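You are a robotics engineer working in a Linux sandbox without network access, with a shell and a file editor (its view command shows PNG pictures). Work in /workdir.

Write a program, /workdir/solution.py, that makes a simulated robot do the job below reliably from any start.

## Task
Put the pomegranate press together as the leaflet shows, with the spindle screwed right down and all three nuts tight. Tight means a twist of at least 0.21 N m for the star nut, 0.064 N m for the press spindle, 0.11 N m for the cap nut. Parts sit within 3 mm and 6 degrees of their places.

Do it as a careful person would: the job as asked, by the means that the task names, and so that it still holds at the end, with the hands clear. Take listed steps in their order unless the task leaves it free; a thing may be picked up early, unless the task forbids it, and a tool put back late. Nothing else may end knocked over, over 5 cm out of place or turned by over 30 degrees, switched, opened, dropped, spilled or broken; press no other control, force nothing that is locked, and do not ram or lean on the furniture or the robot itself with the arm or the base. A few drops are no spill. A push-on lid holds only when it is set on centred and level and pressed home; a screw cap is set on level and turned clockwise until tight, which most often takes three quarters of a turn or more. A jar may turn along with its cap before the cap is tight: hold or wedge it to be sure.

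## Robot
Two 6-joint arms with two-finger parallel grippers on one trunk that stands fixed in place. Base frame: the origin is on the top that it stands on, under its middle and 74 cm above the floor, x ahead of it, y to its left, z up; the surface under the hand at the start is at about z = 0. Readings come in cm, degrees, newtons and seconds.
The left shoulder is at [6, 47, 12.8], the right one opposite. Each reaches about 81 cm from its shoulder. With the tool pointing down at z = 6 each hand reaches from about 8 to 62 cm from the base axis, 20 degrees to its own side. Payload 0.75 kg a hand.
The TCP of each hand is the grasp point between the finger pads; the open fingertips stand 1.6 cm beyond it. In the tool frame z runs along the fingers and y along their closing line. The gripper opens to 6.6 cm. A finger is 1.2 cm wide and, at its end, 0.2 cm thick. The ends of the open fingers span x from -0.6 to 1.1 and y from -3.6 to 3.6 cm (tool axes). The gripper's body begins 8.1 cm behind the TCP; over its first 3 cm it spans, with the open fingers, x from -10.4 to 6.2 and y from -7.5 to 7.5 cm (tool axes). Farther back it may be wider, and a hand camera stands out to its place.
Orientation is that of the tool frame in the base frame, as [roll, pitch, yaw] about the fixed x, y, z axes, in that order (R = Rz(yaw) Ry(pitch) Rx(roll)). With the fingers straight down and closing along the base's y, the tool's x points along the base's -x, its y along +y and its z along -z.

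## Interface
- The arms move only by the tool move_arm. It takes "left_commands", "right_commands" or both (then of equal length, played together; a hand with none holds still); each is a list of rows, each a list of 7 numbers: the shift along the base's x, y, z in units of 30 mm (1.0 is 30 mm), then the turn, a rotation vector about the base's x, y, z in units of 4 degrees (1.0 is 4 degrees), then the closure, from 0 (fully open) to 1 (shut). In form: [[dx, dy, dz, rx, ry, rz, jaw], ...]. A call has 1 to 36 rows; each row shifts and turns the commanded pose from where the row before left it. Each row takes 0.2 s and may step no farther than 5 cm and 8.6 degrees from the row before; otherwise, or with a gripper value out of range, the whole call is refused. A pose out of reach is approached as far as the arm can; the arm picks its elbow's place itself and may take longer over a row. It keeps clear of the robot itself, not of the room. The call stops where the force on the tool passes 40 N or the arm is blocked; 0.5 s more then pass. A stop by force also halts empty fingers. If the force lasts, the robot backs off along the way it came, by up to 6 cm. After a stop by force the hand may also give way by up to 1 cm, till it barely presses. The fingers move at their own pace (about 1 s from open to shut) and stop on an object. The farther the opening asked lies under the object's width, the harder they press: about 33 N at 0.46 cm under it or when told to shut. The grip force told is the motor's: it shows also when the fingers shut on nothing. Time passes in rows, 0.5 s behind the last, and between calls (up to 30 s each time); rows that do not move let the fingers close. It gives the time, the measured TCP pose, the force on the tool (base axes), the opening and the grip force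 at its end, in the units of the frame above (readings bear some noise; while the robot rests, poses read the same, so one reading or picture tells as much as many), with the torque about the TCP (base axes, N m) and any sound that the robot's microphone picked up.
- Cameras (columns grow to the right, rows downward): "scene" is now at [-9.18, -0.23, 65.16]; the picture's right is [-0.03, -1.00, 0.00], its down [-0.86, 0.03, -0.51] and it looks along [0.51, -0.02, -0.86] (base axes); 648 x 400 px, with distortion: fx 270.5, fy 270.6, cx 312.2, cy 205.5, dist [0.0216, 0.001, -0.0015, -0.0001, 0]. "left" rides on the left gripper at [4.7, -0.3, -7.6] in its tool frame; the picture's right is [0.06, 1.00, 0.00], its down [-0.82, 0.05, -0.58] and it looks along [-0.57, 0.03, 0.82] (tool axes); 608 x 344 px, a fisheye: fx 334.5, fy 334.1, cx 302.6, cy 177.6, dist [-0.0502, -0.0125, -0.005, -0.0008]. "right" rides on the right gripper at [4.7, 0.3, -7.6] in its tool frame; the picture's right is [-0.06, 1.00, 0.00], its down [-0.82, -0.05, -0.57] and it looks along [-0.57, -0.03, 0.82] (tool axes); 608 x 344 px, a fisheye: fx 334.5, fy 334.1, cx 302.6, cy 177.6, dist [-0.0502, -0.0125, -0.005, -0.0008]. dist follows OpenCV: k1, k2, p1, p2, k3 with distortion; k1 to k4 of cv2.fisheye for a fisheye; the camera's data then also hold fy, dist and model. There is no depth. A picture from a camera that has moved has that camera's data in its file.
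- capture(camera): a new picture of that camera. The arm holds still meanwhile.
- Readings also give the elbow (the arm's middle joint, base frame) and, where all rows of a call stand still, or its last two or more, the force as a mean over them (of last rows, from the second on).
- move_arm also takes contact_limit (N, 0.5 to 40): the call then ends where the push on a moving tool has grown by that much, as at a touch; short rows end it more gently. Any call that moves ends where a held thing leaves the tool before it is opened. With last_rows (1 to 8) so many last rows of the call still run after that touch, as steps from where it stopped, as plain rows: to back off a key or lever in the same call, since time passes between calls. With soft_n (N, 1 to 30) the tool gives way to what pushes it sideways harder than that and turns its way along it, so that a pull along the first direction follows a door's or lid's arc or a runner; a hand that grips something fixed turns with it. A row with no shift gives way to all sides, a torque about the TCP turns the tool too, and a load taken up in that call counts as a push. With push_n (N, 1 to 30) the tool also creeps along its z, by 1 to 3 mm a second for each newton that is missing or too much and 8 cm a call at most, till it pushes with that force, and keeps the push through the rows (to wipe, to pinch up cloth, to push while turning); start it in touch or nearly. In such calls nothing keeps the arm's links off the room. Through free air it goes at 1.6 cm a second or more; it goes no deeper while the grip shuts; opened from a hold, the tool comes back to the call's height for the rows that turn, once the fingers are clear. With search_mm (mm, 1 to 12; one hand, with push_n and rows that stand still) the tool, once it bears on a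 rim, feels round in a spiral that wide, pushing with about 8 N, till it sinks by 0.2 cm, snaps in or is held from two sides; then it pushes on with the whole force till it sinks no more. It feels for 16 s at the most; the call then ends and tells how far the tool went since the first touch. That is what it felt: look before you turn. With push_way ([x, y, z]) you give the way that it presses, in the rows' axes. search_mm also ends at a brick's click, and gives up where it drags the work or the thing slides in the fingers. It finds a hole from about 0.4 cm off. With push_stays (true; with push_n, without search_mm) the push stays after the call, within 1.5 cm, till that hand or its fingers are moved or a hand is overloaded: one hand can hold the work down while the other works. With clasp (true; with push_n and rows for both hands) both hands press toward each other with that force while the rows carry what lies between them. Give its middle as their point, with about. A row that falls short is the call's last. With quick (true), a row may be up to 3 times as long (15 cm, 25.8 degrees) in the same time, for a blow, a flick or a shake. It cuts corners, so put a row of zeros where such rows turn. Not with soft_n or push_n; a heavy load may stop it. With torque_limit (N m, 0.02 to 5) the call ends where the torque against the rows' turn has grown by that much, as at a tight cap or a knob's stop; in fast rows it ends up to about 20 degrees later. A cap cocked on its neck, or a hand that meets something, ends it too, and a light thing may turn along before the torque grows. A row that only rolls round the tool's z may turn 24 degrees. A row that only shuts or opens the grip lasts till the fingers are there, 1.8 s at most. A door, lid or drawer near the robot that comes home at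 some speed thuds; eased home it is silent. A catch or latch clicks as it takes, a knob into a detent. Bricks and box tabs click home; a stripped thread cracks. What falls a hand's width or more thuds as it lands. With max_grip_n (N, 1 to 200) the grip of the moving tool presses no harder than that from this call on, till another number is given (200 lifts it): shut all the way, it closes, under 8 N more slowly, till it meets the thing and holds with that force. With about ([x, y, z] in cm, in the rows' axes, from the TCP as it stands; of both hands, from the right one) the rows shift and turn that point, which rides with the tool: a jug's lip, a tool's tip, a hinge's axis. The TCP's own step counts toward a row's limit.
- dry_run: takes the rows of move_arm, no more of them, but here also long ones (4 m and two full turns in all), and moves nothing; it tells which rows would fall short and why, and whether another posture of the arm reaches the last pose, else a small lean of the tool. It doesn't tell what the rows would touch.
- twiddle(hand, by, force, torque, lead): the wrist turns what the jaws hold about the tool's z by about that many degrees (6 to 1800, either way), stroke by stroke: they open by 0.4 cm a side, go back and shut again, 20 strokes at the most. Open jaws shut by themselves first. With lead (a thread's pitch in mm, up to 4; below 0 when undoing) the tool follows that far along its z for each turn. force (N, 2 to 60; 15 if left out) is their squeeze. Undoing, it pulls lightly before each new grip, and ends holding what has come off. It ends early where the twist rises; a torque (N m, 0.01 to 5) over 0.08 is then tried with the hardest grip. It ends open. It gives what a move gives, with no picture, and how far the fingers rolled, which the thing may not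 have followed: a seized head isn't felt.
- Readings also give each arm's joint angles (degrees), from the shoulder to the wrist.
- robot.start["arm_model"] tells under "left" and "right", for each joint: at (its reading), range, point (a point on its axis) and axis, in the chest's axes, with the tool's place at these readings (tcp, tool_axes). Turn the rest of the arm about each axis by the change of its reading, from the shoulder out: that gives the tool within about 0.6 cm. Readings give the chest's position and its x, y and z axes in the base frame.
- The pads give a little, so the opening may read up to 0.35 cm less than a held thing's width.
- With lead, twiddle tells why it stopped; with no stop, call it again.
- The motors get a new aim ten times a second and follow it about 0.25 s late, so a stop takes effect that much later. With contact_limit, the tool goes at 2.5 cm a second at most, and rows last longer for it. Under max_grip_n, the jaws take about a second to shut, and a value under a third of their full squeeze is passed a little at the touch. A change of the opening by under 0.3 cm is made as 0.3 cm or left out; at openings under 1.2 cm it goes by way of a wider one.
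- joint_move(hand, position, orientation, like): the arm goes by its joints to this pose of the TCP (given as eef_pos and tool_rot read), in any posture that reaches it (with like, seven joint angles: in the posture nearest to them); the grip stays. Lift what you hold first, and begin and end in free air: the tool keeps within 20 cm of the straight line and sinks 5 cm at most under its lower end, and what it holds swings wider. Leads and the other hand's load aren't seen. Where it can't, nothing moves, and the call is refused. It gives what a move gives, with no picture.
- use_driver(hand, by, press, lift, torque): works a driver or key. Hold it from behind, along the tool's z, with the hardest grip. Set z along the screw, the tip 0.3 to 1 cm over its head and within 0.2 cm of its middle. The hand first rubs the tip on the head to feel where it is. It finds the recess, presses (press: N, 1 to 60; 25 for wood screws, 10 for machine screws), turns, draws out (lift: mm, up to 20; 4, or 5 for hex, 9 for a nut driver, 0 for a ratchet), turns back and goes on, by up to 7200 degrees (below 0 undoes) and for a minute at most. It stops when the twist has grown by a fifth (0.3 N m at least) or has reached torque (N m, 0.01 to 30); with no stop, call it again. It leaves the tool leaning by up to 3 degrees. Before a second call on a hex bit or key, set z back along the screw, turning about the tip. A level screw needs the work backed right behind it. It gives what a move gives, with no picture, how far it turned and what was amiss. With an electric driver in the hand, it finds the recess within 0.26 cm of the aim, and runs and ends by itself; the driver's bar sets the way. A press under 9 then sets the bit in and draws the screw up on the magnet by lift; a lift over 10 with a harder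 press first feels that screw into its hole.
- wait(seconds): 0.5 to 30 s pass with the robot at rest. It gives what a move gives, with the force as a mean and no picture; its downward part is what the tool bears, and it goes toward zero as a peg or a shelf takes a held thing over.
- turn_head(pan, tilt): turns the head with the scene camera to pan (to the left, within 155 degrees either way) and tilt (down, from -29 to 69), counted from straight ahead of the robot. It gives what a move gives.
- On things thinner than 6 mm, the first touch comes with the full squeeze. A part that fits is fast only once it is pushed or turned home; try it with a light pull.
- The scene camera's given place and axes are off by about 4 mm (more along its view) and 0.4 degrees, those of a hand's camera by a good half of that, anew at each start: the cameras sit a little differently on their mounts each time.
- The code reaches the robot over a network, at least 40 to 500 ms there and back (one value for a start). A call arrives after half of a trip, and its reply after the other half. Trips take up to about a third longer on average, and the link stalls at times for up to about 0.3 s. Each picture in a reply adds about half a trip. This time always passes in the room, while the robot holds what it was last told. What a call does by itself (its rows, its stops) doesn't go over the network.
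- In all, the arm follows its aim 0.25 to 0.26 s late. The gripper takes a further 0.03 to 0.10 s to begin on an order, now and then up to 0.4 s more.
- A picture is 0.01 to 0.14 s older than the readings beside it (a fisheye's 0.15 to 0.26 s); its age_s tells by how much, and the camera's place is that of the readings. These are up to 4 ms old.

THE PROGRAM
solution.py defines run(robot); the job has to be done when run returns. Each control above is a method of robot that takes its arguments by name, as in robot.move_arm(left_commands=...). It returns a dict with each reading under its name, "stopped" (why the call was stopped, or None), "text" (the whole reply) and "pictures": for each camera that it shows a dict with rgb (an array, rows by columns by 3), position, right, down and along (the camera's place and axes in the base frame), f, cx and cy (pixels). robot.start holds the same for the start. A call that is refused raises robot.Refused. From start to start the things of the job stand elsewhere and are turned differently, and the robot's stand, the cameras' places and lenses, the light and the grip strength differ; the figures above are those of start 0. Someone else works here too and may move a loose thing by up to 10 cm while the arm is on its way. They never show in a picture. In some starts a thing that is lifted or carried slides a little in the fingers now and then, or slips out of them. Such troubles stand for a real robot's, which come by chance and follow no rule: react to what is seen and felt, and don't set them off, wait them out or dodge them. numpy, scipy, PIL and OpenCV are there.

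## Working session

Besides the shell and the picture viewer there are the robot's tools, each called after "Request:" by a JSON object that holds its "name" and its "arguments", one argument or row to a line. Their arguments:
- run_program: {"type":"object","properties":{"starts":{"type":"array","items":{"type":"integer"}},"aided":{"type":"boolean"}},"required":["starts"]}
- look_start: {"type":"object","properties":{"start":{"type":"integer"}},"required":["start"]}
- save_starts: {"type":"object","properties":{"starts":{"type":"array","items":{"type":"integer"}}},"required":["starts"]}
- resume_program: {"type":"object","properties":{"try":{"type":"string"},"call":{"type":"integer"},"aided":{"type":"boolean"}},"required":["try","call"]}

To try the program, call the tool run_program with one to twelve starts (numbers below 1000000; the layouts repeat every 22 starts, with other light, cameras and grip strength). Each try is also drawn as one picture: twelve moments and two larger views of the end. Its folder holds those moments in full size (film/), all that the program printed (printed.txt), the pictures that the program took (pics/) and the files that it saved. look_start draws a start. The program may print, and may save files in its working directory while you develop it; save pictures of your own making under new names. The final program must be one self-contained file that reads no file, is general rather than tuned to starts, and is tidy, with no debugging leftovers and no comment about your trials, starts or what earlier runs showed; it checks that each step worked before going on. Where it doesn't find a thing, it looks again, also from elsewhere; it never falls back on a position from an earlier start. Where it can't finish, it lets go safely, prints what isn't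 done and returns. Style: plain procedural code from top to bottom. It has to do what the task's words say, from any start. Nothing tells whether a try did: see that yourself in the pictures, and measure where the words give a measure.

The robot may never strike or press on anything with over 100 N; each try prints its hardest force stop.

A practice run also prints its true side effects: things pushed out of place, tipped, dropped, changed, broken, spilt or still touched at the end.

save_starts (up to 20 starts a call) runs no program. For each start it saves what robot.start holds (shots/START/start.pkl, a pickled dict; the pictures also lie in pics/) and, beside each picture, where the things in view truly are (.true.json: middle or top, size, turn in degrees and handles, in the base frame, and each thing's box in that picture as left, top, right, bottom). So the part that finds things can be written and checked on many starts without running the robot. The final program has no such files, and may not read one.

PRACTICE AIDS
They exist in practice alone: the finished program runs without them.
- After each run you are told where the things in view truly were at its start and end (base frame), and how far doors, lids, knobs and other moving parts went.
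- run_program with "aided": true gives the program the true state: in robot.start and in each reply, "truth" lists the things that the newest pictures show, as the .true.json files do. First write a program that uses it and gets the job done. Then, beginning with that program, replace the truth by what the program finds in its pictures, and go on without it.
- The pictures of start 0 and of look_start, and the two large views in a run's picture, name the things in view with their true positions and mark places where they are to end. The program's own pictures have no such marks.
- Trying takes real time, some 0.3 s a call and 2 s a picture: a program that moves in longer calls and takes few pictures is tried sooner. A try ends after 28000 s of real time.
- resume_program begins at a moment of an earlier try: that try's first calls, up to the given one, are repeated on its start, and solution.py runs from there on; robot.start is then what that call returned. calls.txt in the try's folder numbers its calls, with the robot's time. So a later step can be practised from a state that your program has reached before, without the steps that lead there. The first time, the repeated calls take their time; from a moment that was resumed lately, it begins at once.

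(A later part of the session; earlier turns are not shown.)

Request:
{"name": "run_program", "arguments": {
  "starts": [400,401,402,403,404,405,406,407,408,409,410,416],
  "aided": true
}}

```text
start 400: the program ran to its end; ended at 1559 s after 415 calls; force stops 0; side effects: none; picture: runs/047_start400/film.png
truly, at the start (base frame, cm): press base middle [32.6, -15.2, 9.5], turned -92.0 degrees; juice cup middle [46.7, -14.4, 2.0], turned 2.0 degrees; seed catcher middle [24.6, -48.4, 1.0], turned -151.0 degrees; juice pan middle [43.1, 9.3, 0.8], turned -92.0 degrees; drain disc middle [22.9, 1.6, 0.6], turned 164.0 degrees; press basket middle [17.1, -11.4, 2.8], turned 79.0 degrees; press plunger middle [18.7, 19.1, 2.9], turned -30.0 degrees; spacer tube middle [46.5, -29.5, 5.3], turned -90.0 degrees; spacer tube middle [46.5, -34.5, 5.3], turned -90.0 degrees; crossbar middle [34.0, -39.2, 0.9], turned -95.0 degrees; washer middle [46.4, -45.3, 1.7], turned -90.0 degrees; washer middle [46.4, -49.9, 1.7], turned -90.0 degrees; hand grip middle [22.9, -37.0, 0.6], turned 144.0 degrees; star nut middle [39.8, -30.4, 0.9], turned 88.0 degrees; star nut middle [39.9, -36.3, 0.9], turned 97.0 degrees; press spindle middle [56.6, -45.1, 1.3], turned -55.0 degrees
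truly, at the end (base frame, cm): press base middle [32.6, -15.2, 9.5], turned -92.0 degrees; juice cup middle [46.7, -14.4, 2.0], turned 2.0 degrees; seed catcher middle [24.6, -48.4, 1.0], turned -151.0 degrees; juice pan middle [43.1, 9.3, 0.8], turned -92.0 degrees; drain disc middle [22.9, 1.6, 0.6], turned 164.0 degrees; press basket middle [17.1, -11.4, 2.8], turned 79.0 degrees; press plunger middle [18.7, 19.1, 2.9], turned -30.0 degrees; spacer tube middle [46.5, -29.5, 5.3], turned -90.0 degrees; spacer tube middle [46.5, -34.5, 5.3], turned -90.0 degrees; crossbar middle [34.0, -39.2, 0.9], turned -95.0 degrees; washer middle [46.4, -49.9, 1.7], turned -90.0 degrees; hand grip middle [22.9, -37.0, 0.6], turned 144.0 degrees; star nut middle [39.8, -30.4, 0.9], turned 88.0 degrees; star nut middle [39.9, -36.3, 0.9], turned 97.0 degrees; press spindle middle [56.6, -45.1, 1.3], turned -55.0 degrees; cap nut middle [33.6, -51.1, 0.9], turned 158.0 degrees
['== ready call 42 shot 14 t=125.7'] ['Trouble: the cup is not where it was seen.', 'Trouble: the cup is not to be found.', 'Trouble: the cup is not where it was seen.', 'Trouble: the cup is not to be found.', 'Trouble: the cup is not where it was seen.', 'Trouble: the cup is not to be found.', 'Trouble: the cup is not where it was seen.', 'Trouble: the cup is not to be found.']

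start 401: the program ran to its end; ended at 2172 s after 935 calls; force stops 0; side effects: none; picture: runs/047_start401/film.png
truly, at the start (base frame, cm): press base middle [32.3, -15.6, 9.5], turned 8.0 degrees; juice cup middle [12.0, -28.1, 2.0], turned -65.0 degrees; seed catcher middle [33.6, -52.2, 1.0], turned 165.0 degrees; juice pan middle [42.4, 5.0, 0.8], turned -100.0 degrees; drain disc middle [23.9, 9.7, 0.6], turned 6.0 degrees; press basket middle [28.2, -0.4, 2.8], turned 2.0 degrees; press plunger middle [10.0, -0.2, 2.9], turned -65.0 degrees; spacer tube middle [61.6, -23.1, 5.3], turned -110.0 degrees; spacer tube middle [59.8, -27.8, 5.3], turned -110.0 degrees; crossbar middle [30.6, -36.8, 0.9], turned -87.0 degrees; washer middle [56.1, -37.9, 1.7], turned -110.0 degrees; washer middle [54.5, -42.2, 1.7], turned -110.0 degrees; hand grip middle [21.4, -43.4, 0.6], turned -119.0 degrees; star nut middle [46.6, -29.8, 0.9], turned 105.0 degrees; star nut middle [37.5, -30.4, 0.9], turned 103.0 degrees; press spindle middle [53.0, -31.6, 1.3], turned 144.0 degrees
truly, at the end (base frame, cm): press base middle [32.3, -15.6, 9.5], turned 7.0 degrees; juice cup middle [32.9, -20.6, 3.4], turned 166.0 degrees; seed catcher middle [32.8, -20.6, 4.7], turned -9.0 degrees; juice pan middle [32.1, -13.7, 7.0], turned 7.0 degrees; drain disc middle [31.9, -12.2, 7.2], turned -33.0 degrees; press basket middle [31.9, -12.2, 9.4], turned 82.0 degrees; press plunger middle [31.8, -12.2, 10.7], turned -35.0 degrees; spacer tube middle [25.0, -13.1, 11.2], turned -135.0 degrees; spacer tube middle [38.6, -11.4, 11.2], turned -76.0 degrees; crossbar middle [31.8, -12.2, 16.7], turned -172.0 degrees; hand grip middle [31.8, -12.3,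 20.4], turned -48.0 degrees; star nut middle [38.6, -11.4, 18.6], turned -2.0 degrees; star nut middle [25.1, -13.1, 18.6], turned 146.0 degrees; cap nut middle [31.8, -12.2, 21.9], turned 42.0 degrees; glazed scallop middle [27.4, 47.2, 1.4], turned 90.0 degrees; tasting pick middle [45.3, 48.4, 4.3], turned -90.0 degrees
['== cap call 934 shot 179 t=2163.5'] ['Trouble: the washer 2 is not where it was seen.', 'The press is put together.']

start 402: the program ran to its end; ended at 2266 s after 990 calls; force stops 0; side effects: none; picture: runs/047_start402/film.png
truly, at the start (base frame, cm): press base middle [32.1, -20.0, 9.5], turned -90.0 degrees; juice cup middle [24.4, -37.0, 2.0], turned 60.0 degrees; seed catcher middle [64.5, -45.2, 1.0], turned -70.0 degrees; juice pan middle [35.7, 12.5, 0.8], turned 73.0 degrees; drain disc middle [16.8, 0.9, 0.6], turned -154.0 degrees; press basket middle [30.1, -4.4, 2.8], turned -16.0 degrees; press plunger middle [40.6, -4.4, 2.9], turned -18.0 degrees; spacer tube middle [46.5, -34.5, 5.3], turned -90.0 degrees; spacer tube middle [46.5, -39.5, 5.3], turned -90.0 degrees; crossbar middle [14.4, -22.6, 0.9], turned 97.0 degrees; washer middle [46.5, -50.3, 1.7], turned -90.0 degrees; hand grip middle [37.2, -50.9, 0.6], turned 94.0 degrees; star nut middle [39.1, -36.0, 0.9], turned 102.0 degrees; star nut middle [32.8, -44.2, 0.9], turned 109.0 degrees; press spindle middle [54.9, -39.5, 1.3], turned -81.0 degrees; cap nut middle [29.0, -51.4, 0.9], turned 99.0 degrees
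truly, at the end (base frame, cm): press base middle [32.1, -20.0, 9.5], turned -90.0 degrees; juice cup middle [27.0, -20.0, 3.4], turned 165.0 degrees; seed catcher middle [27.0, -20.0, 4.7], turned -146.0 degrees; juice pan middle [33.8, -20.1, 7.0], turned -90.0 degrees; press basket middle [35.5, -20.1, 9.4], turned -126.0 degrees; press plunger middle [35.5, -20.0, 10.7], turned -16.0 degrees; spacer tube middle [35.5, -13.1, 11.2], turned 159.0 degrees; spacer tube middle [35.4, -26.9, 11.2], turned 61.0 degrees; crossbar middle [35.4, -20.0, 16.7], turned 90.0 degrees; washer middle [35.4, -26.8, 17.6], turned 171.0 degrees; hand grip middle [35.4, -20.0, 20.4], turned -89.0 degrees; star nut middle [35.5, -26.8, 18.6], turned 1.0 degrees; star nut middle [35.5, -13.2, 18.6], turned 100.0 degrees; press spindle middle [35.4, -20.0, 17.9], turned 177.0 degrees; cap nut middle [35.4, -20.0, 21.9], turned -129.0 degrees; glazed scallop middle [27.4, 42.2, 1.4], turned 90.0 degrees
['== cap call 989 shot 192 t=2258.3'] ['Trouble: the fingers did not close on the catcher.', 'Trouble: the fingers did not close on the catcher.', 'Trouble: the fingers did not close on the catcher.', 'Trouble: the fingers did not close on the catcher.', 'Trouble: the catcher is not where it was seen.', 'Trouble: the basket slipped out of the fingers.', 'The press is put together.']

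start 403: the program ran to its end; ended at 2269 s after 996 calls; force stops 0; side effects: none; picture: runs/047_start403/film.png
truly, at the start (base frame, cm): press base middle [37.0, -16.0, 9.5], turned -96.0 degrees; juice cup middle [17.8, -18.9, 2.0], turned 110.0 degrees; seed catcher middle [55.4, -50.4, 1.0], turned 155.0 degrees; juice pan middle [36.5, 6.9, 0.8], turned -83.0 degrees; drain disc middle [32.3, 25.3, 0.6], turned -68.0 degrees; press basket middle [14.0, -2.9, 2.8], turned -93.0 degrees; press plunger middle [23.1, 14.9, 2.9], turned 174.0 degrees; spacer tube middle [46.5, -29.5, 5.3], turned -90.0 degrees; spacer tube middle [46.5, -34.5, 5.3], turned -90.0 degrees; crossbar middle [27.7, -40.8, 0.9], turned -104.0 degrees; washer middle [46.5, -45.3, 1.7], turned -90.0 degrees; washer middle [46.5, -49.9, 1.7], turned -90.0 degrees; hand grip middle [7.5, -33.2, 0.6], turned 90.0 degrees; star nut middle [51.3, -21.3, 0.9], turned 78.0 degrees; star nut middle [37.5, -40.9, 0.9], turned 110.0 degrees; press spindle middle [55.7, -35.4, 1.3], turned -59.0 degrees
truly, at the end (base frame, cm): press base middle [35.9, -16.5, 9.5], turned -88.0 degrees; juice cup middle [30.9, -16.6, 3.4], turned -28.0 degrees; seed catcher middle [30.9, -16.6, 4.7], turned -72.0 degrees; juice pan middle [37.8, -16.3, 7.0], turned -89.0 degrees; drain disc middle [39.3, -16.3, 7.2], turned 66.0 degrees; press basket middle [39.4, -16.4, 9.4], turned 28.0 degrees; press plunger middle [39.4, -16.4, 10.7], turned 75.0 degrees; spacer tube middle [39.1, -9.5, 11.2], turned -111.0 degrees; spacer tube middle [39.5, -23.2, 11.2], turned -90.0 degrees; crossbar middle [39.3, -16.4, 16.7], turned 91.0 degrees; washer middle [39.5, -23.2, 17.6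], turned -163.0 degrees; hand grip middle [39.3, -16.4, 20.4], turned -178.0 degrees; star nut middle [39.5, -23.2, 18.6], turned -146.0 degrees; star nut middle [39.2, -9.6, 18.6], turned 83.0 degrees; press spindle middle [39.3, -16.4, 17.9], turned 177.0 degrees; cap nut middle [39.3, -16.4, 21.9], turned 101.0 degrees
['== cap call 995 shot 185 t=2261.0'] ['Trouble: the bar slipped out of the fingers.', 'Trouble: the grip slipped out of the fingers.', 'Trouble: the grip slipped out of the fingers.', 'The press is put together.']

start 404: the program ran to its end; ended at 2302 s after 977 calls; force stops 0; side effects: none; picture: runs/047_start404/film.png
truly, at the start (base frame, cm): press base middle [26.2, -10.1, 9.5], turned -89.0 degrees; juice cup middle [12.4, -20.8, 2.0], turned 44.0 degrees; seed catcher middle [55.9, -21.1, 1.0], turned -95.0 degrees; juice pan middle [31.7, 10.6, 0.8], turned -76.0 degrees; drain disc middle [15.4, 16.6, 0.6], turned 142.0 degrees; press basket middle [35.0, 27.5, 2.8], turned -143.0 degrees; press plunger middle [24.7, 26.1, 2.9], turned 103.0 degrees; spacer tube middle [41.5, -24.5, 5.3], turned -90.0 degrees; spacer tube middle [41.5, -29.5, 5.3], turned -90.0 degrees; crossbar middle [29.4, -31.5, 0.9], turned -90.0 degrees; washer middle [41.4, -40.3, 1.7], turned -90.0 degrees; washer middle [41.4, -44.9, 1.7], turned -90.0 degrees; hand grip middle [50.8, -42.2, 0.6], turned 27.0 degrees; star nut middle [40.4, -13.4, 0.9], turned 106.0 degrees; star nut middle [24.0, -23.1, 0.9], turned -62.0 degrees; press spindle middle [49.9, -35.1, 1.3], turned -173.0 degrees
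truly, at the end (base frame, cm): press base middle [26.1, -10.1, 9.5], turned -88.0 degrees; juice cup middle [21.1, -10.3, 3.4], turned 45.0 degrees; seed catcher middle [21.2, -10.4, 4.7], turned -66.0 degrees; juice pan middle [28.0, -10.0, 7.0], turned -88.0 degrees; press basket middle [29.6, -10.0, 9.4], turned -68.0 degrees; press plunger middle [29.6, -10.0, 10.7], turned -150.0 degrees; spacer tube middle [29.3, -3.2, 11.2], turned -66.0 degrees; spacer tube middle [29.7, -16.9, 11.2], turned -73.0 degrees; crossbar middle [29.6, -10.1, 16.7], turned 91.0 degrees; hand grip middle [29.6, -10.1, 20.4], turned -12.0 degrees; star nut middle [29.7, -16.8, 18.6], turned -168.0 degrees; star nut middle [29.3, -3.2, 18.6], turned -22.0 degrees; cap nut middle [29.6, -10.1, 21.9], turned -124.0 degrees; tasting pick middle [40.3, 53.4, 4.3], turned -90.0 degrees; tasting pick middle [40.3, 48.9, 4.3], turned -90.0 degrees; glazed scallop middle [22.4, 52.2, 1.4], turned 90.0 degrees
['== cap call 976 shot 178 t=2293.4'] ['The press is put together.']

start 405: the program ran to its end; ended at 2373 s after 1026 calls; force stops 0; side effects: none; picture: runs/047_start405/film.png
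truly, at the start (base frame, cm): press base middle [32.8, -13.4, 9.5], turned -98.0 degrees; juice cup middle [51.1, -22.0, 2.0], turned -1.0 degrees; seed catcher middle [16.5, -26.9, 1.0], turned -78.0 degrees; juice pan middle [36.3, 9.2, 0.8], turned 5.0 degrees; drain disc middle [22.6, 2.0, 0.6], turned -3.0 degrees; press basket middle [17.3, 17.6, 2.8], turned -143.0 degrees; press plunger middle [14.5, -9.7, 2.9], turned -85.0 degrees; spacer tube middle [48.0, -31.0, 5.3], turned -90.0 degrees; spacer tube middle [48.0, -36.0, 5.3], turned -90.0 degrees; crossbar middle [29.1, -44.2, 0.9], turned 53.0 degrees; washer middle [48.1, -46.8, 1.7], turned -90.0 degrees; washer middle [48.1, -51.4, 1.7], turned -90.0 degrees; hand grip middle [6.3, -25.0, 0.6], turned 102.0 degrees; star nut middle [38.0, -28.5, 0.9], turned 69.0 degrees; star nut middle [39.6, -38.2, 0.9], turned 32.0 degrees; press spindle middle [50.7, -41.0, 2.1], turned -94.0 degrees
truly, at the end (base frame, cm): press base middle [32.9, -13.5, 9.5], turned -99.0 degrees; juice cup middle [27.9, -12.8, 3.4], turned 64.0 degrees; seed catcher middle [27.9, -12.9, 4.7], turned 65.0 degrees; juice pan middle [34.7, -13.7, 7.0], turned -99.0 degrees; drain disc middle [36.2, -13.9, 7.2], turned -89.0 degrees; press basket middle [36.2, -13.8, 9.4], turned -46.0 degrees; press plunger middle [36.2, -13.9, 10.7], turned -108.0 degrees; spacer tube middle [37.2, -7.2, 11.2], turned -91.0 degrees; spacer tube middle [35.2, -20.6, 11.2], turned -159.0 degrees; crossbar middle [36.2, -13.9, 16.7], turned 81.0 degrees; hand grip middle [36.3, -13.9, 20.4], turned -8.0 degrees; star nut middle [37.2, -7.2, 18.6], turned 131.0 degrees; star nut middle [35.2, -20.7, 18.6], turned 115.0 degrees; press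 spindle middle [36.2, -13.9, 17.9], turned 81.0 degrees; cap nut middle [36.2, -13.9, 21.9], turned -52.0 degrees; glazed scallop middle [27.4, 47.2, 1.4], turned 90.0 degrees
['== cap call 1025 shot 191 t=2364.6'] ['Trouble: the pan is not where it was seen.', 'Trouble: the washer 1 does not sit in the fingers as it should.', 'Trouble: the washer 2 does not sit in the fingers as it should.', 'The press is put together.']

start 406: the program ran to its end; ended at 2587 s after 1036 calls; force stops 1, the hardest at 41 N; side effects: none; picture: runs/047_start406/film.png
truly, at the start (base frame, cm): press base middle [21.0, -9.5, 9.5], turned -67.0 degrees; juice cup middle [25.4, -40.5, 2.0], turned 153.0 degrees; seed catcher middle [19.5, -27.7, 1.0], turned 82.0 degrees; juice pan middle [43.4, 17.3, 0.8], turned -92.0 degrees; drain disc middle [21.0, 20.0, 0.6], turned 6.0 degrees; press basket middle [38.9, -2.3, 2.8], turned 124.0 degrees; press plunger middle [29.5, 12.2, 2.9], turned 54.0 degrees; spacer tube middle [46.5, -29.5, 5.3], turned -90.0 degrees; spacer tube middle [46.5, -34.5, 5.3], turned -90.0 degrees; crossbar middle [58.8, -40.0, 0.9], turned -75.0 degrees; hand grip middle [38.1, -28.3, 0.6], turned -166.0 degrees; star nut middle [40.0, -14.7, 0.9], turned -98.0 degrees; star nut middle [38.5, -35.7, 0.9], turned 113.0 degrees; press spindle middle [46.5, -40.0, 4.9], turned -90.0 degrees; cap nut middle [31.0, -46.9, 0.9], turned 119.0 degrees; tasting pick middle [45.3, 48.4, 4.3], turned -90.0 degrees
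truly, at the end (base frame, cm): press base middle [21.1, -9.5, 9.5], turned -67.0 degrees; juice cup middle [16.5, -11.4, 3.4], turned 39.0 degrees; seed catcher middle [16.6, -11.4, 4.7], turned -48.0 degrees; juice pan middle [22.7, -8.9, 7.0], turned -67.0 degrees; drain disc middle [24.2, -8.3, 7.2], turned 76.0 degrees; press basket middle [24.2, -8.2, 9.4], turned -153.0 degrees; press plunger middle [24.2, -8.2, 10.7], turned 48.0 degrees; spacer tube middle [21.5, -1.8, 11.2], turned 91.0 degrees; spacer tube middle [26.9, -14.4, 11.2], turned -180.0 degrees; crossbar middle [24.2, -8.3, 16.7], turned 113.0 degrees; hand grip middle [24.2, -8.3, 20.4], turned 1.0 degrees; star nut middle [26.8, -14.4, 18.6], turned -152.0 degrees; star nut middle [21.6, -1.9, 18.6], turned -34.0 degrees; cap nut middle [24.2, -8.3, 21.9], turned -136.0 degrees; glazed scallop middle [27.4, 47.2, 1.4], turned 90.0 degrees; oil cruet middle [21.0, -66.0, 3.8], turned -90.0 degrees
['== cap call 1035 shot 195 t=2577.8'] ['Trouble: the pan slipped out of the fingers.', 'Trouble: the disc slipped out of the fingers.', 'Trouble: the washer 2 is not where it was seen.', 'Trouble: the washer 2 is not where it was seen.', 'Trouble: the washer 2 does not sit in the fingers as it should.', 'Trouble: the washer 2 is not where it was seen.', 'The press is put together.']

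start 407: the program ran to its end; ended at 2377 s after 1016 calls; force stops 0; side effects: none; picture: runs/047_start407/film.png
truly, at the start (base frame, cm): press base middle [32.8, -17.7, 9.5], turned -87.0 degrees; juice cup middle [29.3, -38.6, 2.0], turned -146.0 degrees; seed catcher middle [17.8, -9.3, 1.0], turned -103.0 degrees; juice pan middle [44.2, 10.3, 0.8], turned 77.0 degrees; drain disc middle [28.2, -3.7, 0.6], turned 177.0 degrees; press basket middle [29.3, 5.7, 2.8], turned 114.0 degrees; press plunger middle [30.0, 17.3, 2.9], turned -78.0 degrees; spacer tube middle [47.8, -30.2, 5.3], turned -90.0 degrees; spacer tube middle [47.8, -35.2, 5.3], turned -90.0 degrees; crossbar middle [46.5, -18.3, 0.9], turned 86.0 degrees; washer middle [47.7, -46.0, 1.7], turned -90.0 degrees; washer middle [47.7, -50.6, 1.7], turned -90.0 degrees; hand grip middle [21.2, -45.0, 0.6], turned 180.0 degrees; star nut middle [36.1, -31.3, 0.9], turned -69.0 degrees; star nut middle [36.1, -37.0, 0.9], turned 88.0 degrees; press spindle middle [65.4, -25.8, 1.3], turned 54.0 degrees
truly, at the end (base frame, cm): press base middle [32.8, -17.7, 9.5], turned -87.0 degrees; juice cup middle [27.8, -18.0, 3.4], turned -117.0 degrees; seed catcher middle [27.8, -18.0, 4.7], turned 109.0 degrees; juice pan middle [34.6, -17.5, 7.0], turned -87.0 degrees; drain disc middle [36.2, -17.5, 7.2], turned -63.0 degrees; press basket middle [36.1, -17.5, 9.4], turned -34.0 degrees; press plunger middle [36.2, -17.5, 10.7], turned -122.0 degrees; spacer tube middle [35.9, -10.7, 11.2], turned -79.0 degrees; spacer tube middle [36.6, -24.2, 11.2], turned -94.0 degrees; crossbar middle [36.1, -17.6, 16.7], turned -87.0 degrees; washer middle [36.6, -24.3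, 17.6], turned -6.0 degrees; hand grip middle [36.1, -17.6, 20.4], turned -68.0 degrees; star nut middle [35.8, -10.7, 18.6], turned -146.0 degrees; star nut middle [36.6, -24.3, 18.6], turned 64.0 degrees; press spindle middle [36.1, -17.6, 17.9], turned 107.0 degrees; cap nut middle [36.1, -17.6, 21.9], turned 20.0 degrees
['== cap call 1015 shot 195 t=2369.1'] ['Trouble: the spindle is not where it was seen.', 'Trouble: the grip slipped out of the fingers.', 'The press is put together.']

start 408: the program ran to its end; ended at 2225 s after 966 calls; force stops 0; side effects: none; picture: runs/047_start408/film.png
truly, at the start (base frame, cm): press base middle [35.9, -8.5, 9.5], turned -85.0 degrees; juice cup middle [58.1, -19.0, 2.0], turned -173.0 degrees; seed catcher middle [13.0, -18.2, 1.0], turned 0.0 degrees; juice pan middle [37.0, 11.4, 0.8], turned -88.0 degrees; drain disc middle [16.5, -8.1, 0.6], turned 33.0 degrees; press basket middle [23.4, 11.3, 2.8], turned 51.0 degrees; press plunger middle [6.5, 13.4, 2.9], turned -10.0 degrees; spacer tube middle [41.9, -25.1, 5.3], turned -89.0 degrees; spacer tube middle [41.9, -30.1, 5.3], turned -89.0 degrees; crossbar middle [28.8, -34.1, 0.9], turned -101.0 degrees; washer middle [42.1, -40.9, 1.7], turned -89.0 degrees; washer middle [42.2, -45.5, 1.7], turned -89.0 degrees; hand grip middle [18.9, -39.5, 0.6], turned 97.0 degrees; star nut middle [35.6, -23.3, 0.9], turned 94.0 degrees; star nut middle [35.6, -36.0, 0.9], turned 96.0 degrees; press spindle middle [44.6, -34.9, 2.1], turned 152.0 degrees
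truly, at the end (base frame, cm): press base middle [33.0, -10.9, 9.5], turned -61.0 degrees; juice cup middle [28.7, -13.3, 3.4], turned -153.0 degrees; seed catcher middle [28.7, -13.2, 4.7], turned -75.0 degrees; juice pan middle [34.6, -9.9, 7.0], turned -61.0 degrees; drain disc middle [36.0, -9.1, 7.2], turned 119.0 degrees; press basket middle [36.1, -9.1, 9.4], turned 150.0 degrees; press plunger middle [36.0, -9.1, 10.7], turned 60.0 degrees; spacer tube middle [32.6, -3.3, 11.2], turned 66.0 degrees; spacer tube middle [39.3, -15.2, 11.2], turned -108.0 degrees; crossbar middle [36.0, -9.2, 16.7], turned -61.0 degrees; hand grip middle [36.0, -9.2, 20.4], turned -164.0 degrees; star nut middle [32.7, -3.3, 18.6], turned -35.0 degrees; star nut middle [39.3, -15.2, 18.6], turned -148.0 degrees; press spindle middle [36.0, -9.2, 17.9], turned -165.0 degrees; cap nut middle [36.0, -9.2, 21.9], turned 32.0 degrees; tasting pick middle [40.3, 53.4, 4.3], turned -90.0 degrees
['== cap call 965 shot 182 t=2216.4'] ['Trouble: the spindle slipped out of the fingers.', 'The press is put together.']

start 409: the program ran to its end; ended at 2555 s after 1138 calls; force stops 0; side effects: none; picture: runs/047_start409/film.png
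truly, at the start (base frame, cm): press base middle [33.2, -10.1, 9.5], turned -78.0 degrees; juice cup middle [19.3, -26.6, 2.0], turned -102.0 degrees; seed catcher middle [18.0, -18.4, 1.0], turned -105.0 degrees; juice pan middle [42.3, 12.8, 0.8], turned -88.0 degrees; drain disc middle [23.8, 17.0, 0.6], turned 157.0 degrees; press basket middle [12.3, 12.9, 2.8], turned -156.0 degrees; press plunger middle [34.2, 26.7, 2.9], turned -176.0 degrees; spacer tube middle [47.3, -25.2, 5.3], turned -91.0 degrees; spacer tube middle [47.2, -30.2, 5.3], turned -91.0 degrees; crossbar middle [34.4, -31.5, 0.9], turned -90.0 degrees; washer middle [47.0, -41.0, 1.7], turned -91.0 degrees; washer middle [46.9, -45.6, 1.7], turned -91.0 degrees; hand grip middle [24.0, -47.9, 0.6], turned 167.0 degrees; star nut middle [39.2, -25.4, 0.9], turned 94.0 degrees; star nut middle [40.4, -31.1, 0.9], turned -15.0 degrees; press spindle middle [60.6, -38.1, 1.3], turned 119.0 degrees
truly, at the end (base frame, cm): press base middle [32.4, -11.9, 9.5], turned -71.0 degrees; juice cup middle [27.7, -13.5, 3.4], turned -68.0 degrees; seed catcher middle [27.7, -13.4, 4.7], turned 18.0 degrees; juice pan middle [34.2, -11.3, 7.0], turned -71.0 degrees; press basket middle [35.6, -10.8, 9.4], turned -1.0 degrees; press plunger middle [35.6, -10.8, 10.7], turned -158.0 degrees; spacer tube middle [33.3, -4.4, 11.2], turned 86.0 degrees; spacer tube middle [37.7, -17.3, 11.2], turned 86.0 degrees; crossbar middle [35.6, -10.8, 16.7], turned -71.0 degrees; hand grip middle [35.7, -10.8, 20.4], turned -40.0 degrees; star nut middle [37.8, -17.2, 18.6], turned 127.0 degrees; star nut middle [33.4, -4.4, 18.6], turned 93.0 degrees; press spindle middle [35.6, -10.8, 17.9], turned -134.0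 degrees; cap nut middle [35.6, -10.8, 21.9], turned -30.0 degrees; glazed scallop middle [27.4, 52.2, 1.4], turned 90.0 degrees; oil cruet middle [21.0, -61.0, 3.8], turned -90.0 degrees
['== cap call 1137 shot 216 t=2547.8'] ['Trouble: the cup is not where it was seen.', 'Trouble: the basket is not where it was seen.', 'Trouble: the basket is not to be found.', 'Trouble: there is no room to take the spindle.', 'The press is put together.']

start 410: the program ran to its end; ended at 2384 s after 951 calls; force stops 0; side effects: none; picture: runs/047_start410/film.png
truly, at the start (base frame, cm): press base middle [29.3, -16.6, 9.5], turned -95.0 degrees; juice cup middle [59.6, -45.9, 2.0], turned 108.0 degrees; seed catcher middle [16.8, -32.3, 1.0], turned 19.0 degrees; juice pan middle [41.8, 6.8, 0.8], turned 68.0 degrees; drain disc middle [14.4, -9.8, 0.6], turned -43.0 degrees; press basket middle [26.3, 2.6, 2.8], turned -103.0 degrees; press plunger middle [25.7, 17.9, 2.9], turned 34.0 degrees; spacer tube middle [46.5, -29.5, 5.3], turned -90.0 degrees; spacer tube middle [46.5, -34.5, 5.3], turned -90.0 degrees; crossbar middle [30.1, -36.2, 0.9], turned -76.0 degrees; washer middle [46.5, -45.3, 1.7], turned -90.0 degrees; washer middle [46.5, -49.9, 1.7], turned -90.0 degrees; hand grip middle [20.6, -46.7, 0.6], turned -101.0 degrees; star nut middle [45.7, -12.8, 0.9], turned -16.0 degrees; star nut middle [45.9, -23.8, 0.9], turned -144.0 degrees; press spindle middle [52.3, -35.4, 1.3], turned 46.0 degrees
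truly, at the end (base frame, cm): press base middle [29.3, -16.6, 9.5], turned -95.0 degrees; juice cup middle [24.4, -16.1, 3.4], turned 11.0 degrees; seed catcher middle [24.4, -16.2, 4.7], turned -95.0 degrees; juice pan middle [31.2, -16.7, 7.0], turned -95.0 degrees; drain disc middle [32.8, -16.8, 7.2], turned 144.0 degrees; press basket middle [32.8, -16.8, 9.4], turned 27.0 degrees; press plunger middle [32.8, -16.8, 10.7], turned 133.0 degrees; spacer tube middle [33.3, -10.2, 11.2], turned -88.0 degrees; spacer tube middle [32.1, -23.7, 11.2], turned -179.0 degrees; crossbar middle [32.7, -16.9, 16.7], turned 85.0 degrees; hand grip middle [32.7, -16.9, 20.4], turned -72.0 degrees; star nut middle [32.1, -23.6, 18.6], turned -137.0 degrees; star nut middle [33.3, -10.1, 18.6], turned 44.0 degrees; press spindle middle [32.7, -16.9, 17.9], turned 16.0 degrees; cap nut middle [32.7, -16.9, 21.9], turned 176.0 degrees; glazed scallop middle [27.4, 47.2, 1.4], turned 90.0 degrees
['== cap call 950 shot 176 t=2375.6'] ['The press is put together.']

start 416: the program ran to its end; ended at 2216 s after 997 calls; force stops 0; side effects: none; picture: runs/047_start416/film.png
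truly, at the start (base frame, cm): press base middle [39.1, -8.9, 9.5], turned -1.0 degrees; juice cup middle [17.7, -17.0, 2.0], turned -96.0 degrees; seed catcher middle [21.6, -42.2, 1.0], turned -157.0 degrees; juice pan middle [41.3, 19.8, 0.8], turned 63.0 degrees; drain disc middle [7.3, 16.6, 0.6], turned -9.0 degrees; press basket middle [23.4, -5.6, 2.8], turned -63.0 degrees; press plunger middle [18.5, 5.3, 2.9], turned 140.0 degrees; spacer tube middle [46.5, -24.5, 5.3], turned -90.0 degrees; spacer tube middle [46.5, -29.5, 5.3], turned -90.0 degrees; crossbar middle [14.9, -31.6, 0.9], turned -18.0 degrees; washer middle [46.4, -40.3, 1.7], turned -90.0 degrees; washer middle [46.4, -44.9, 1.7], turned -90.0 degrees; hand grip middle [32.3, -35.9, 0.6], turned 154.0 degrees; star nut middle [29.7, -23.4, 0.9], turned 85.0 degrees; star nut middle [36.2, -26.9, 0.9], turned 79.0 degrees; press spindle middle [60.0, -32.7, 1.3], turned -177.0 degrees
truly, at the end (base frame, cm): press base middle [35.0, -12.0, 9.5], turned -29.0 degrees; juice cup middle [32.6, -16.4, 3.4], turned -30.0 degrees; seed catcher middle [32.7, -16.5, 4.7], turned 42.0 degrees; juice pan middle [36.0, -10.4, 7.0], turned -29.0 degrees; drain disc middle [36.7, -9.1, 7.2], turned 90.0 degrees; press basket middle [36.7, -9.1, 9.4], turned 74.0 degrees; press plunger middle [36.7, -9.0, 10.7], turned -50.0 degrees; spacer tube middle [30.7, -5.8, 11.2], turned 38.0 degrees; spacer tube middle [42.7, -12.4, 11.2], turned 38.0 degrees; crossbar middle [36.7, -9.1, 16.7], turned 151.0 degrees; hand grip middle [36.8, -9.1, 20.4], turned -87.0 degrees; star nut middle [30.8, -5.7, 18.6], turned 3.0 degrees; star nut middle [42.6, -12.4, 18.6], turned -72.0 degrees; press spindle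 middle [36.7, -9.1, 17.9], turned -179.0 degrees; cap nut middle [36.7, -9.1, 21.9], turned 33.0 degrees; glazed scallop middle [27.4, 52.2, 1.4], turned 90.0 degrees
['== cap call 996 shot 180 t=2208.2'] ['Trouble: the cup is not where it was seen.', 'Trouble: the disc slipped out of the fingers.', 'The press is put together.']
```

```bash
cd /workdir && head -30 runs/047_start400/log.txt | cut -c1-220; sed -n 1,330p src/i_find.py
```

```text
  survey {'disc': 0.52, 'cup': 0.26, 'cap': 0.24, 'catcher': 0.47, 'star 1': 0.35, 'star 2': 0.35, 'basket': 0.34, 'plunger': 0.39, 'grip': 0.43} ['spindle']
  calibrated right [1.45 1.22 1.2  1.34 2.83 2.51 1.76] [-0.29 -0.29  0.07  0.1   0.6   1.78  0.01  0.09 -0.12 -0.11 -0.12 -0.07]
  head again [-0.    0.01] [-0.33 -0.22]
  sweep ['spindle'] {'spindle': 0.19}
  rack 0.47 [-0.18 -0.4   0.    0.15 -0.02 -0.53]
  spindle 0.44 [ 56.53 -45.05   1.3 ] 131
  rack 0.43 [ 0.12  0.09  0.04  0.14 -0.02 -0.4 ]
  spindle 0.39 [ 56.65 -45.11   1.3 ] 131
== ready call 42 shot 14 t=125.7
  grasp 3.0
  look 0.41 0.0 [ 0.1  -0.56  0.07] 0
Trouble: the cup is not where it was seen.
  ? call 44 shot 15 t 132.5 est [ 46.52 -14.05   0.  ] [([46.7, -14.4, 0.0], 0)]
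  survey {'disc': 0.78, 'cup': 0.26, 'catcher': 0.72, 'star 2': 0.52, 'star 1': 0.52, 'cap': 0.37, 'basket': 0.47, 'plunger': 0.59, 'grip': 0.64} ['cup']
  survey {'disc': 0.78, 'cup': 0.26, 'catcher': 0.72, 'star 2': 0.52, 'star 1': 0.52, 'cap': 0.37, 'basket': 0.47, 'plunger': 0.58, 'grip': 0.63} ['cup']
  sweep ['cup'] {}
  sweep ['cup'] {}
  sweep ['cup'] {}
  sweep ['cup'] {}
  sweep ['cup'] {}
  sweep ['cup'] {}
  sweep ['cup'] {}
  sweep ['cup'] {}
  sweep ['cup'] {}
  sweep ['cup'] {}
  sweep ['cup'] {}
  sweep ['cup'] {}
  sweep ['cup'] {}
  sweep ['cup'] {}
  sweep ['cup'] {}
from h_look import *
from scipy.ndimage import binary_fill_holes, maximum_filter
# ---------------------------------------------------------------- finding things on the table

CELL = 0.3
TABLE = np.stack(np.meshgrid(np.arange(-4, 74, CELL), np.arange(-75, 52, CELL), [0.0], indexing="ij"), -1)[:, :, 0]


def look(colour, level, turns=(0,), rest=np.eye(4), least=0.19, sure=0.19, perch=0.0):
    """colour: (low, high) of brightness, redness and yellowness against the table's; level: the height of the outline;
    rest: how it lies; least: the score that counts as a find; sure: the match that bears it out from close by;
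    perch: the height of things that it may lie on."""
    return Record(low=np.array(colour[0]), high=np.array(colour[1]), level=level, turns=turns, rest=rest, least=least,
                  sure=sure, perch=perch)


RED = (-1.6, 0.3, -0.5), (0.3, 1.4, -0.1)
STEEL = (-1.2, -0.25, -0.35), (0.7, -0.08, -0.12)
PALE = (-0.5, -0.25, -0.35), (0.7, -0.06, -0.08)
SHINY = (-1.2, -0.25, -0.4), (1.0, -0.05, -0.08)
WHITE = (0.12, -0.25, -0.35), (0.9, -0.08, -0.12)
DARK = (-1.8, -0.25, -0.4), (-0.45, -0.04, -0.08)
BROWN = (-1.3, 0.06, -0.08), (-0.45, 0.25, 0.15)
SHADED = (-1.1, -0.08, -0.12), (-0.4, 0.05, 0.1)
GOLD = (-1.2, -0.05, 0.22), (0.7, 0.4, 2.0)
WOOD = (-0.5, -0.04, -0.06), (0.4, 0.05, 0.12)
ALL_ROUND = range(0, 360, 15)
LYING_SPINDLE = pose((0, 0, 1.3)) @ nod(90) @ pose((0, 0, -5))
LOOKS = {
    "base": look(RED, 1.3, ALL_ROUND),
    "leaflet": look(PALE, 0, (-4, 4), least=0.1),
    "rack": look(BROWN, 0.8, ALL_ROUND),
    "bar": look(RED, 1.3, range(0, 180, 10), sure=0.28),
    "pan": look(STEEL, 0.8, ALL_ROUND),
    "grip": look(RED, 1.0),
    "basket": look(SHADED, 5.5),
    "disc": look(WHITE, 1.0, sure=0.28),
    "plunger": look(DARK, 0.45),
    "catcher": look(STEEL, 2.0, sure=0.23),
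    "cup": look(PALE, 4.0, sure=0.23),
    "star": look(DARK, 1.2, sure=0.23),
    "cap": look(GOLD, 0.9, sure=0.23),
    "spindle": look(SHINY, 1.3, rest=LYING_SPINDLE, least=0.12),
    "washer": look(GOLD, 0.2, sure=0.23, perch=1.5),
    "tube": look(SHINY, 0.8, range(0, 180, 15), pose((0, 0, 0.8)) @ nod(90) @ pose((0, 0, -4.55))),
}
LARGE = ("base", "leaflet", "rack", "bar", "pan")
LOW = 2.0
TIPS_TO = {"cup": 90, "catcher": 56, "basket": 90, "plunger": 110, "star": 42, "cap": 90}
ANY_TURN = {"star": (-20, 0, 20), "grip": range(-40, 41, 10), "spindle": (-30, 0, 30)}


def tints(view):
    """Brightness, redness and yellowness of each pixel, as logarithms and against those of the wooden table."""
    if not hasattr(view, "tints"):
        r, g, b = np.moveaxis(np.log(view.light) / GAMMA, -1, 0)
        raw = np.stack([g, r - g, g - b], -1)
        pixels = pixels_of(view, TABLE[::3, ::3])
        some = sample(raw, pixels[in_picture(view.lens, pixels)])
        wood = some[np.all(np.abs(some - (4.9, 0.23, 0.35)) < (0.7, 0.11, 0.14), axis=1)]
        wood = wood[wood[:, 0] > np.median(wood[:, 0]) - 0.25] if len(wood) else np.array([(4.9, 0.23, 0.35)])
        view.tints = (raw - np.median(wood, 0)).astype(np.float32)
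        for _ in range(2):
            bare = likeness(view, *WOOD)[::4, ::4, None]
            drift = blurred(view.tints[::4, ::4] * bare, 6) / (blurred(bare, 6)[..., None] + 0.05)
            view.tints -= cv2.resize(drift, tuple(view.lens.size))
    return view.tints


def likeness(view, low, high):
    """From 0 to 1, how well each pixel lies within these tints."""
    beyond = np.maximum(np.maximum(low - tints(view), tints(view) - high), 0) / (0.12, 0.04, 0.05)
    return np.exp(-0.5 * (beyond ** 2).sum(-1)).astype(np.float32)


def shows(view, pixels):
    return in_picture(view.lens, pixels, 0) & (True if view.mask is None else sample(view.mask, pixels) < 0.5)


def from_above(view, image, level):
    """An image of this view as seen from above at one height."""
    pixels = pixels_of(view, TABLE + UP * level)
    return sample(image, pixels) * shows(view, pixels)


def on_floor(view, pixels):
    """The points of the table's plane that these pixels show."""
    camera = world(view.camera)
    rays = pixel_rays(view.lens, pixels) @ camera[:3, :3].T
    return (camera[:3, 3] + rays * camera[2, 3] / np.maximum(-rays[:, 2:], 0.01)).reshape(pixels.shape[:-1] + (3,))


def table_edge(view):
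    """Where the wooden table ends on the right."""
    wood = from_above(view, likeness(view, *WOOD), 0)[(TABLE[:, 0, 0] > 26) & (TABLE[:, 0, 0] < 66)]
    return float(TABLE[0, np.argmax(wood.mean(0) > 0.4), 1])


def wall_foot(view, edge):
    """How far ahead the table and the counter beside it meet the wall."""
    ground = lattice((65, 80), (edge - 14, edge + 20), (0, 0), 0.25).reshape(-1, 61, 3)
    strip = blurred(sample(tints(view), pixels_of(view, ground)), 2)
    change = np.abs(np.gradient(strip[..., 1:], axis=1)).sum(-1)
    return float(ground[0, np.argmax(np.minimum(change, 0.025).mean(0)), 0])


def middle_of(shape, T):
    corners = apply(T, shape.corners)
    return (corners.max(0) + corners.min(0)) / 2


def outline_filter(shape, T):
    """Weights that reward a colour within the shape's outline from above and punish it just outside."""
    half = int(norm(apply(T, shape.corners)[:, :2]).max() / CELL) + 6
    x, y = np.mgrid[-half:half + 1, -half:half + 1] * CELL
    eye, back = UP * 900, inv(T)
    rays = (np.stack([x, y, 0 * x], -1).reshape(-1, 3) - eye) @ T[:3, :3]
    inside = binary_fill_holes(first_hit(shape, apply(back, eye), rays).reshape(x.shape) < 9)
    around = maximum_filter(inside, 9) & ~maximum_filter(inside, 3)
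    return (inside / inside.sum() - 0.8 * around / around.sum()).astype(np.float32)


def coloured_places(job, view, kind, hidden):
    """Poses at which the view has a patch with the colour and the outline of this kind of thing, the best first."""
    spec = LOOKS[kind]
    like, open_ = likeness(view, spec.low, spec.high), 1 - hidden.astype(np.float32)
    guessed = blurred(like * open_, 2) / (blurred(open_, 2) + 0.05)
    image = from_above(view, np.where(hidden, guessed, like), spec.level)
    weights = outline_filter(SHAPES[kind], spec.rest)
    centre, size = ((len(weights) - 1) / 2,) * 2, weights.shape
    scores = np.array([cv2.filter2D(image, -1, cv2.warpAffine(weights, cv2.getRotationMatrix2D(centre, turn, 1), size),
                                    borderType=cv2.BORDER_CONSTANT) for turn in spec.turns])
    on_table = (TABLE[..., 1] > job.edge - 1) & (TABLE[..., 0] < job.wall - 3)
    peaks = np.argwhere((scores == maximum_filter(scores, (3, 11, 11), mode="wrap")) & (scores > 0.15) & on_table)
    peaks = sorted(map(tuple, peaks), key=lambda peak: -scores[peak])[:40]
    return [flat(*TABLE[i, j], spec.turns[k]) @ spec.rest for k, i, j in peaks]


def match_on_table(view, thing, T, solids, radius, turns=(0,)):
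    """Slides and turns a thing from the pose T till it fits the view. Gives the match and the pose."""
    turn = 0 if thing.kind in ROUND and tilt_of(T) < 20 else 10
    leeway = (0.4, 3, 3) if thing.fallen else (0.1, 0.3, 0.3)
    spot = frame(pose(middle_of(thing.shape, T)), (radius, radius, *leeway, turn))
    body = frame(inv(spot.T) @ T, parent=spot, shape=thing.shape)
    body.name = thing.name  #DBG
    return search(view, spot, [body], solids, radius, turns), world(body)


def resting(shape, T, xy, height=0.0):
    """The shape turned like T, with its middle over xy and its lowest point at this height."""
    return shifted(T, np.r_[xy - middle_of(shape, T)[:2], height - apply(T, shape.corners)[:, 2].min()])


def is_level(thing, T):
    return min(tilt_of(T), tilt_of(T @ inv(LOOKS[thing.kind].rest))) < 4


def fallen_poses(view, thing, T, solids, radius):
    """Matches and poses for a fallen part, the best first. It may lie on something, lean on it or have tipped."""
    shape, spec, xy = thing.shape, LOOKS[thing.kind], middle_of(thing.shape, T)[:2]
    turns, below = ANY_TURN.get(thing.kind, spec.turns), heights_round(T, shape, solids)
    found = [match_on_table(view, thing, resting(shape, spec.rest, xy, height), solids, radius, turns)
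             for height in {0.0, max(below[below < LOW])}]
    level = spin(yaw_of(best_of(found)[1] @ inv(spec.rest))) @ spec.rest
    poses = [(spin(way) @ nod(tilt) @ spin(-way) @ level, ANY_TURN.get(thing.kind, (0,)))
             for way in range(0, 360, 60) for tilt in (10, 22) if below.any()]
    poses += [(nod(TIPS_TO[thing.kind]), ALL_ROUND)] if thing.kind in TIPS_TO else []
    found += [match_on_table(view, thing, resting(shape, T, xy), solids, radius, turns) for T, turns in poses]
    found.append(match_on_table(view, thing, T, solids, radius))
    return sorted([(match * (1 if is_level(thing, T) else 0.85), T) for match, T in found], key=lambda fit: -fit[0])


def silhouette(view, solids, pixels):
    """How far off the solids are met behind these pixels; inf where none is."""
    camera = world(view.camera)
    rays, depth = pixel_rays(view.lens, pixels) @ camera[:3, :3].T, np.full(len(pixels), np.inf)
    for solid in solids:
        back = inv(world(solid))
        depth = np.minimum(depth, first_hit(solid.shape, apply(back, camera[:3, 3]), rays @ back[:3, :3].T))
    return depth


def hidden_by(view, solids):
    """The pixels that show these solids."""
    pixels = np.stack(np.meshgrid(*(np.arange(0.5, size, 2) for size in view.lens.size)), -1)
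    met = silhouette(view, solids, pixels.reshape(-1, 2)).reshape(pixels.shape[:2]) < np.inf
    return np.kron(met, np.ones((2, 2), bool))


def robot_solids():
    return [frame(pose((x, y, 0)), shape=turned([(r + 1, 0), (r + 1, min(top, 20)), (0, min(top, 20))], []))
            for x, y, r, top in ROBOT_POSTS]


def colour_match(view, kind, T, solids, edge):
    """From 0 to 1, how well a thing at T has its own colour within its outline and bare table around it.

    A standing tube mirrors its surroundings and has no colour of its own."""
    if kind == "tube" and tilt_of(T) < 20:
        return 0.9
    corners = pixels_of(view, apply(T, SHAPES[kind].corners))
    low, high = corners.min(0), corners.max(0)
    step = max(0.7, np.sqrt(np.prod(high - low)) / 40)
    grid = np.stack(np.meshgrid(*(np.arange(a - 7 * step, b + 7 * step, step) for a, b in zip(low, high))), -1)
    own, others = (silhouette(view, bodies, grid.reshape(-1, 2)).reshape(grid.shape[:2])
                   for bodies in ([frame(T, shape=SHAPES[kind])], solids))
    inside, shown = binary_fill_holes(own < np.inf), shows(view, grid)
    around = maximum_filter(inside, 13) & ~maximum_filter(inside, 5) & shown & (others == np.inf)
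    around &= on_floor(view, grid)[..., 1] > edge + 1
    seen = inside & shown & (others >= own)
    coloured = sample(likeness(view, LOOKS[kind].low, LOOKS[kind].high), grid)[seen].sum()
    coloured /= max(seen.sum(), 0.5 * inside.sum(), 1)
    bare = (sample(likeness(view, *WOOD), grid)[around].sum() + 8) / (around.sum() + 10)
    return float(coloured * bare)


def is_loose(thing):
    return thing.parent is None


def height_under(T, shape, others):
    """The height of the other things at the middle of a shape at T."""
    x, y, _ = middle_of(shape, T)
    posts = [post for other in others for post in posts_of(other)]
    return max([top for px, py, radius, top in posts if np.hypot(x - px, y - py) < radius] + [0])


def heights_round(T, shape, others):
    """The heights of the table and of the other things within a shape's span round its place."""
    middle = middle_of(shape, T)
    span = norm(apply(T, shape.corners)[:, :2] - middle[:2]).max() + 1
    posts = np.array([(*middle[:2], 0, 0)] + [post for other in others for post in posts_of(other)])
    return posts[norm(posts[:, :2] - middle[:2]) - posts[:, 2] < span, 3]


def round_axis(radius, heights, angles=(0,)):
    """Places along an axis, across it and toward the eye."""
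    return [(z, radius * np.sin(angle), radius * np.cos(angle)) for z in heights for angle in angles]


FLUTES = round_axis(1.3, np.linspace(-0.75, 0.7, 4), np.linspace(-0.75, 0.75, 6))
BESIDE_FLUTES = (round_axis(1.3, (-1.35, 1.35), (-0.75, -0.55, 0.55, 0.75))
                 + round_axis(1.75, (-0.6, 0.5), (-1.57, 1.57)))
SHAFT = round_axis(0.5, np.linspace(-4.65, -1.25, 9), (-0.4, 0.4))
BESIDE_SHAFT = round_axis(0.95, np.linspace(-4.5, -1.7, 4), (-1.57, 1.57)) + round_axis(0, (-5.5, -5.7, -5.9))
HEAD, BEYOND_HEAD = round_axis(0.25, (1.4, 1.9, 2.5, 2.9)), round_axis(0.3, (3.7, 4.1, 4.5))


def grain(view):
    """Each pixel's squared slopes in brightness (xx, xy, yy), and how much it looks like bright steel."""
    if not hasattr(view, "grain"):
        gx, gy = (cv2.Sobel(np.log(view.rgb.mean(-1) + 20), -1, dx, 1 - dx) / 8 for dx in (1, 0))
        view.grain = np.dstack([blurred(np.dstack([gx * gx, gx * gy, gy * gy]), 1.3), likeness(view, *SHINY)])
    return view.grain


def spindle_scores(view, places):
    """How well the view shows a lying spindle with its collar at each x, y, z and heading.

    It mirrors the table, so its outline is faint; but its collar is fluted, and its thread ribbed and grey."""
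    axis = np.c_[np.cos(np.radians(places[:, 3])), np.sin(np.radians(places[:, 3])), np.zeros(len(places))]
    across = unit(np.cross(axis, world(view.camera)[:3, 3] - places[:, :3]))

    def shown(probes, fluted=False):
        points = places[:, None, :3] + np.array(probes) @ np.stack([axis, across, np.cross(across, axis)], 1)
        pixels = pixels_of(view, points)
        dx, dy = np.moveaxis(unit(pixels_of(view, points + 0.05 * axis[:, None]) - pixels), -1, 0)
        xx, xy, yy, grey = np.moveaxis(sample(grain(view), pixels), -1, 0)
        along = np.maximum(xx * dx ** 2 + 2 * xy * dx * dy + yy * dy ** 2, 0)
        along, athwart = np.sqrt(along), np.sqrt(np.maximum(xx + yy - along, 0))
        stripes = np.maximum(athwart - along if fluted else along - athwart / 2, 0) ** 2
        stripes, seen = stripes / (stripes + 0.0009), shows(view, pixels)
        likeliness = stripes if fluted else 0.6 * stripes + 0.4 * grey
        return (likeliness * seen).sum(1) / np.maximum(seen.sum(1), 0.7 * len(probes))

    collar = shown(FLUTES, True) - 0.8 * shown(BESIDE_FLUTES, True)
    ends = shown(SHAFT) - 0.8 * shown(BESIDE_SHAFT) + 0.4 * (shown(HEAD) - shown(BEYOND_HEAD))
    return np.sqrt(np.maximum(collar, 0) * np.maximum(ends, 0))


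def spot_spindle(job, view, spots):
    """The best score and pose for a spindle that lies with its collar near one of these spots, maybe on the rack."""
    rack = job.things["rack"]
    places = np.c_[spots, np.zeros(len(spots))][:, None] + np.outer(ALL_ROUND, (0, 0, 0, 1))
    near = np.array(list(itertools.product((-1, 0, 1), (-1, 0, 1), (0,), range(-32, 33, 16))))
    for step, keep in ((0.25, 12), (0.12, 4), (0.06, 1), (0, 1)):
        places = places.reshape(-1, 4)
        on_rack = np.all(np.abs(apply(inv(rack.T), places[:, :3])[:, :2] + (0.5, 0)) < (12.4, 3.4), axis=1) & rack.seen
        places[:, 2] = 1.3 + BOARD * on_rack
        batches = np.array_split(places, len(places) // 8000 + 1)
        scores = np.concatenate([spindle_scores(view, batch) for batch in batches])
        places = places[np.argsort(-scores)[:keep], None] + near * step
    x, y, z, heading = places[0, 0]
    return float(scores.max()), flat(x, y, z - 1.3, heading) @ LYING_SPINDLE


def lying_spindle(job, view, thing, solids):
    """Looks for the lying spindle wherever the table right under the camera is in plain view."""
    spots, eye = TABLE[::2, ::2].reshape(-1, 3), world(view.camera)[:3, 3]
    keep = (spots[:, 1] > job.edge) & (norm(spots - eye) < min(38, 1.35 * eye[2]))
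    for x, y, radius, *_ in ROBOT_POSTS + [(*place[:2], 1.5) for place in thing.not_at]:
        keep &= norm(spots[:, :2] - (x, y)) > radius + 1
    pixels = pixels_of(view, spots[keep, None] + np.c_[circle(1.6, 6), np.full(6, 1.7)])
    plain = shows(view, pixels) & (sample(hidden_by(view, solids + robot_solids()).astype(np.float32), pixels) < 0.5)
    return spot_spindle(job, view, spots[keep][plain.all(1)]) if plain.all(1).any() else (0.0, thing.T)


def sightings(job, view, thing, solids, hidden):
    """Where the view may show the thing, as (score, pose), the likeliest first."""
    spec, rack, found, poses = LOOKS[thing.kind], job.things["rack"], [], []
    if thing.fallen:
        hidden = hidden_by(view, [other for other in solids if other is not rack and other is not thing.holder])
    if thing.kind == "spindle":
        score, T = lying_spindle(job, view, thing, [other for other in solids if other is not rack])
        found += [(score / 3, T)] * (score > 0.42)
    else:
        poses = [(T, height_under(T, thing.shape, solids)) for T in coloured_places(job, view, thing.kind, hidden)]
        poses = [raised(T, height) for T, height in poses if height <= (LOW if thing.fallen else spec.perch)][:7]
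    racked = [rack.T @ pose(place) for place in RACK_PLACES.get(thing.kind, []) if rack.seen]
    poses += [T for T in racked if not height_under(T, thing.shape, [other for other in solids if other is not rack])]
    turns = (-5, 5) if len(spec.turns) > 1 else ANY_TURN.get(thing.kind, (0,))
    for rank, T in enumerate(poses):
        if thing.fallen and rank < 3:
            match, T = fallen_poses(view, thing, T, solids, 1.5)[0]
        else:
            match, T = match_on_table(view, thing, T, solids, 9 if thing.kind == "leaflet" else 1.2, turns)
        if not any(norm((middle_of(thing.shape, T) - place)[:2]) < 1.2 for place in thing.not_at):
            home = rack if thing.kind in RACK_PLACES else job.things["base"]
            far = norm(T[:3, 3] - home.T[:3, 3]) / 65 * (home.seen and thing.kind not in LARGE)
            found.append((match * colour_match(view, thing.kind, T, solids, job.edge) / (1 + 2 * far ** 4), T))
```

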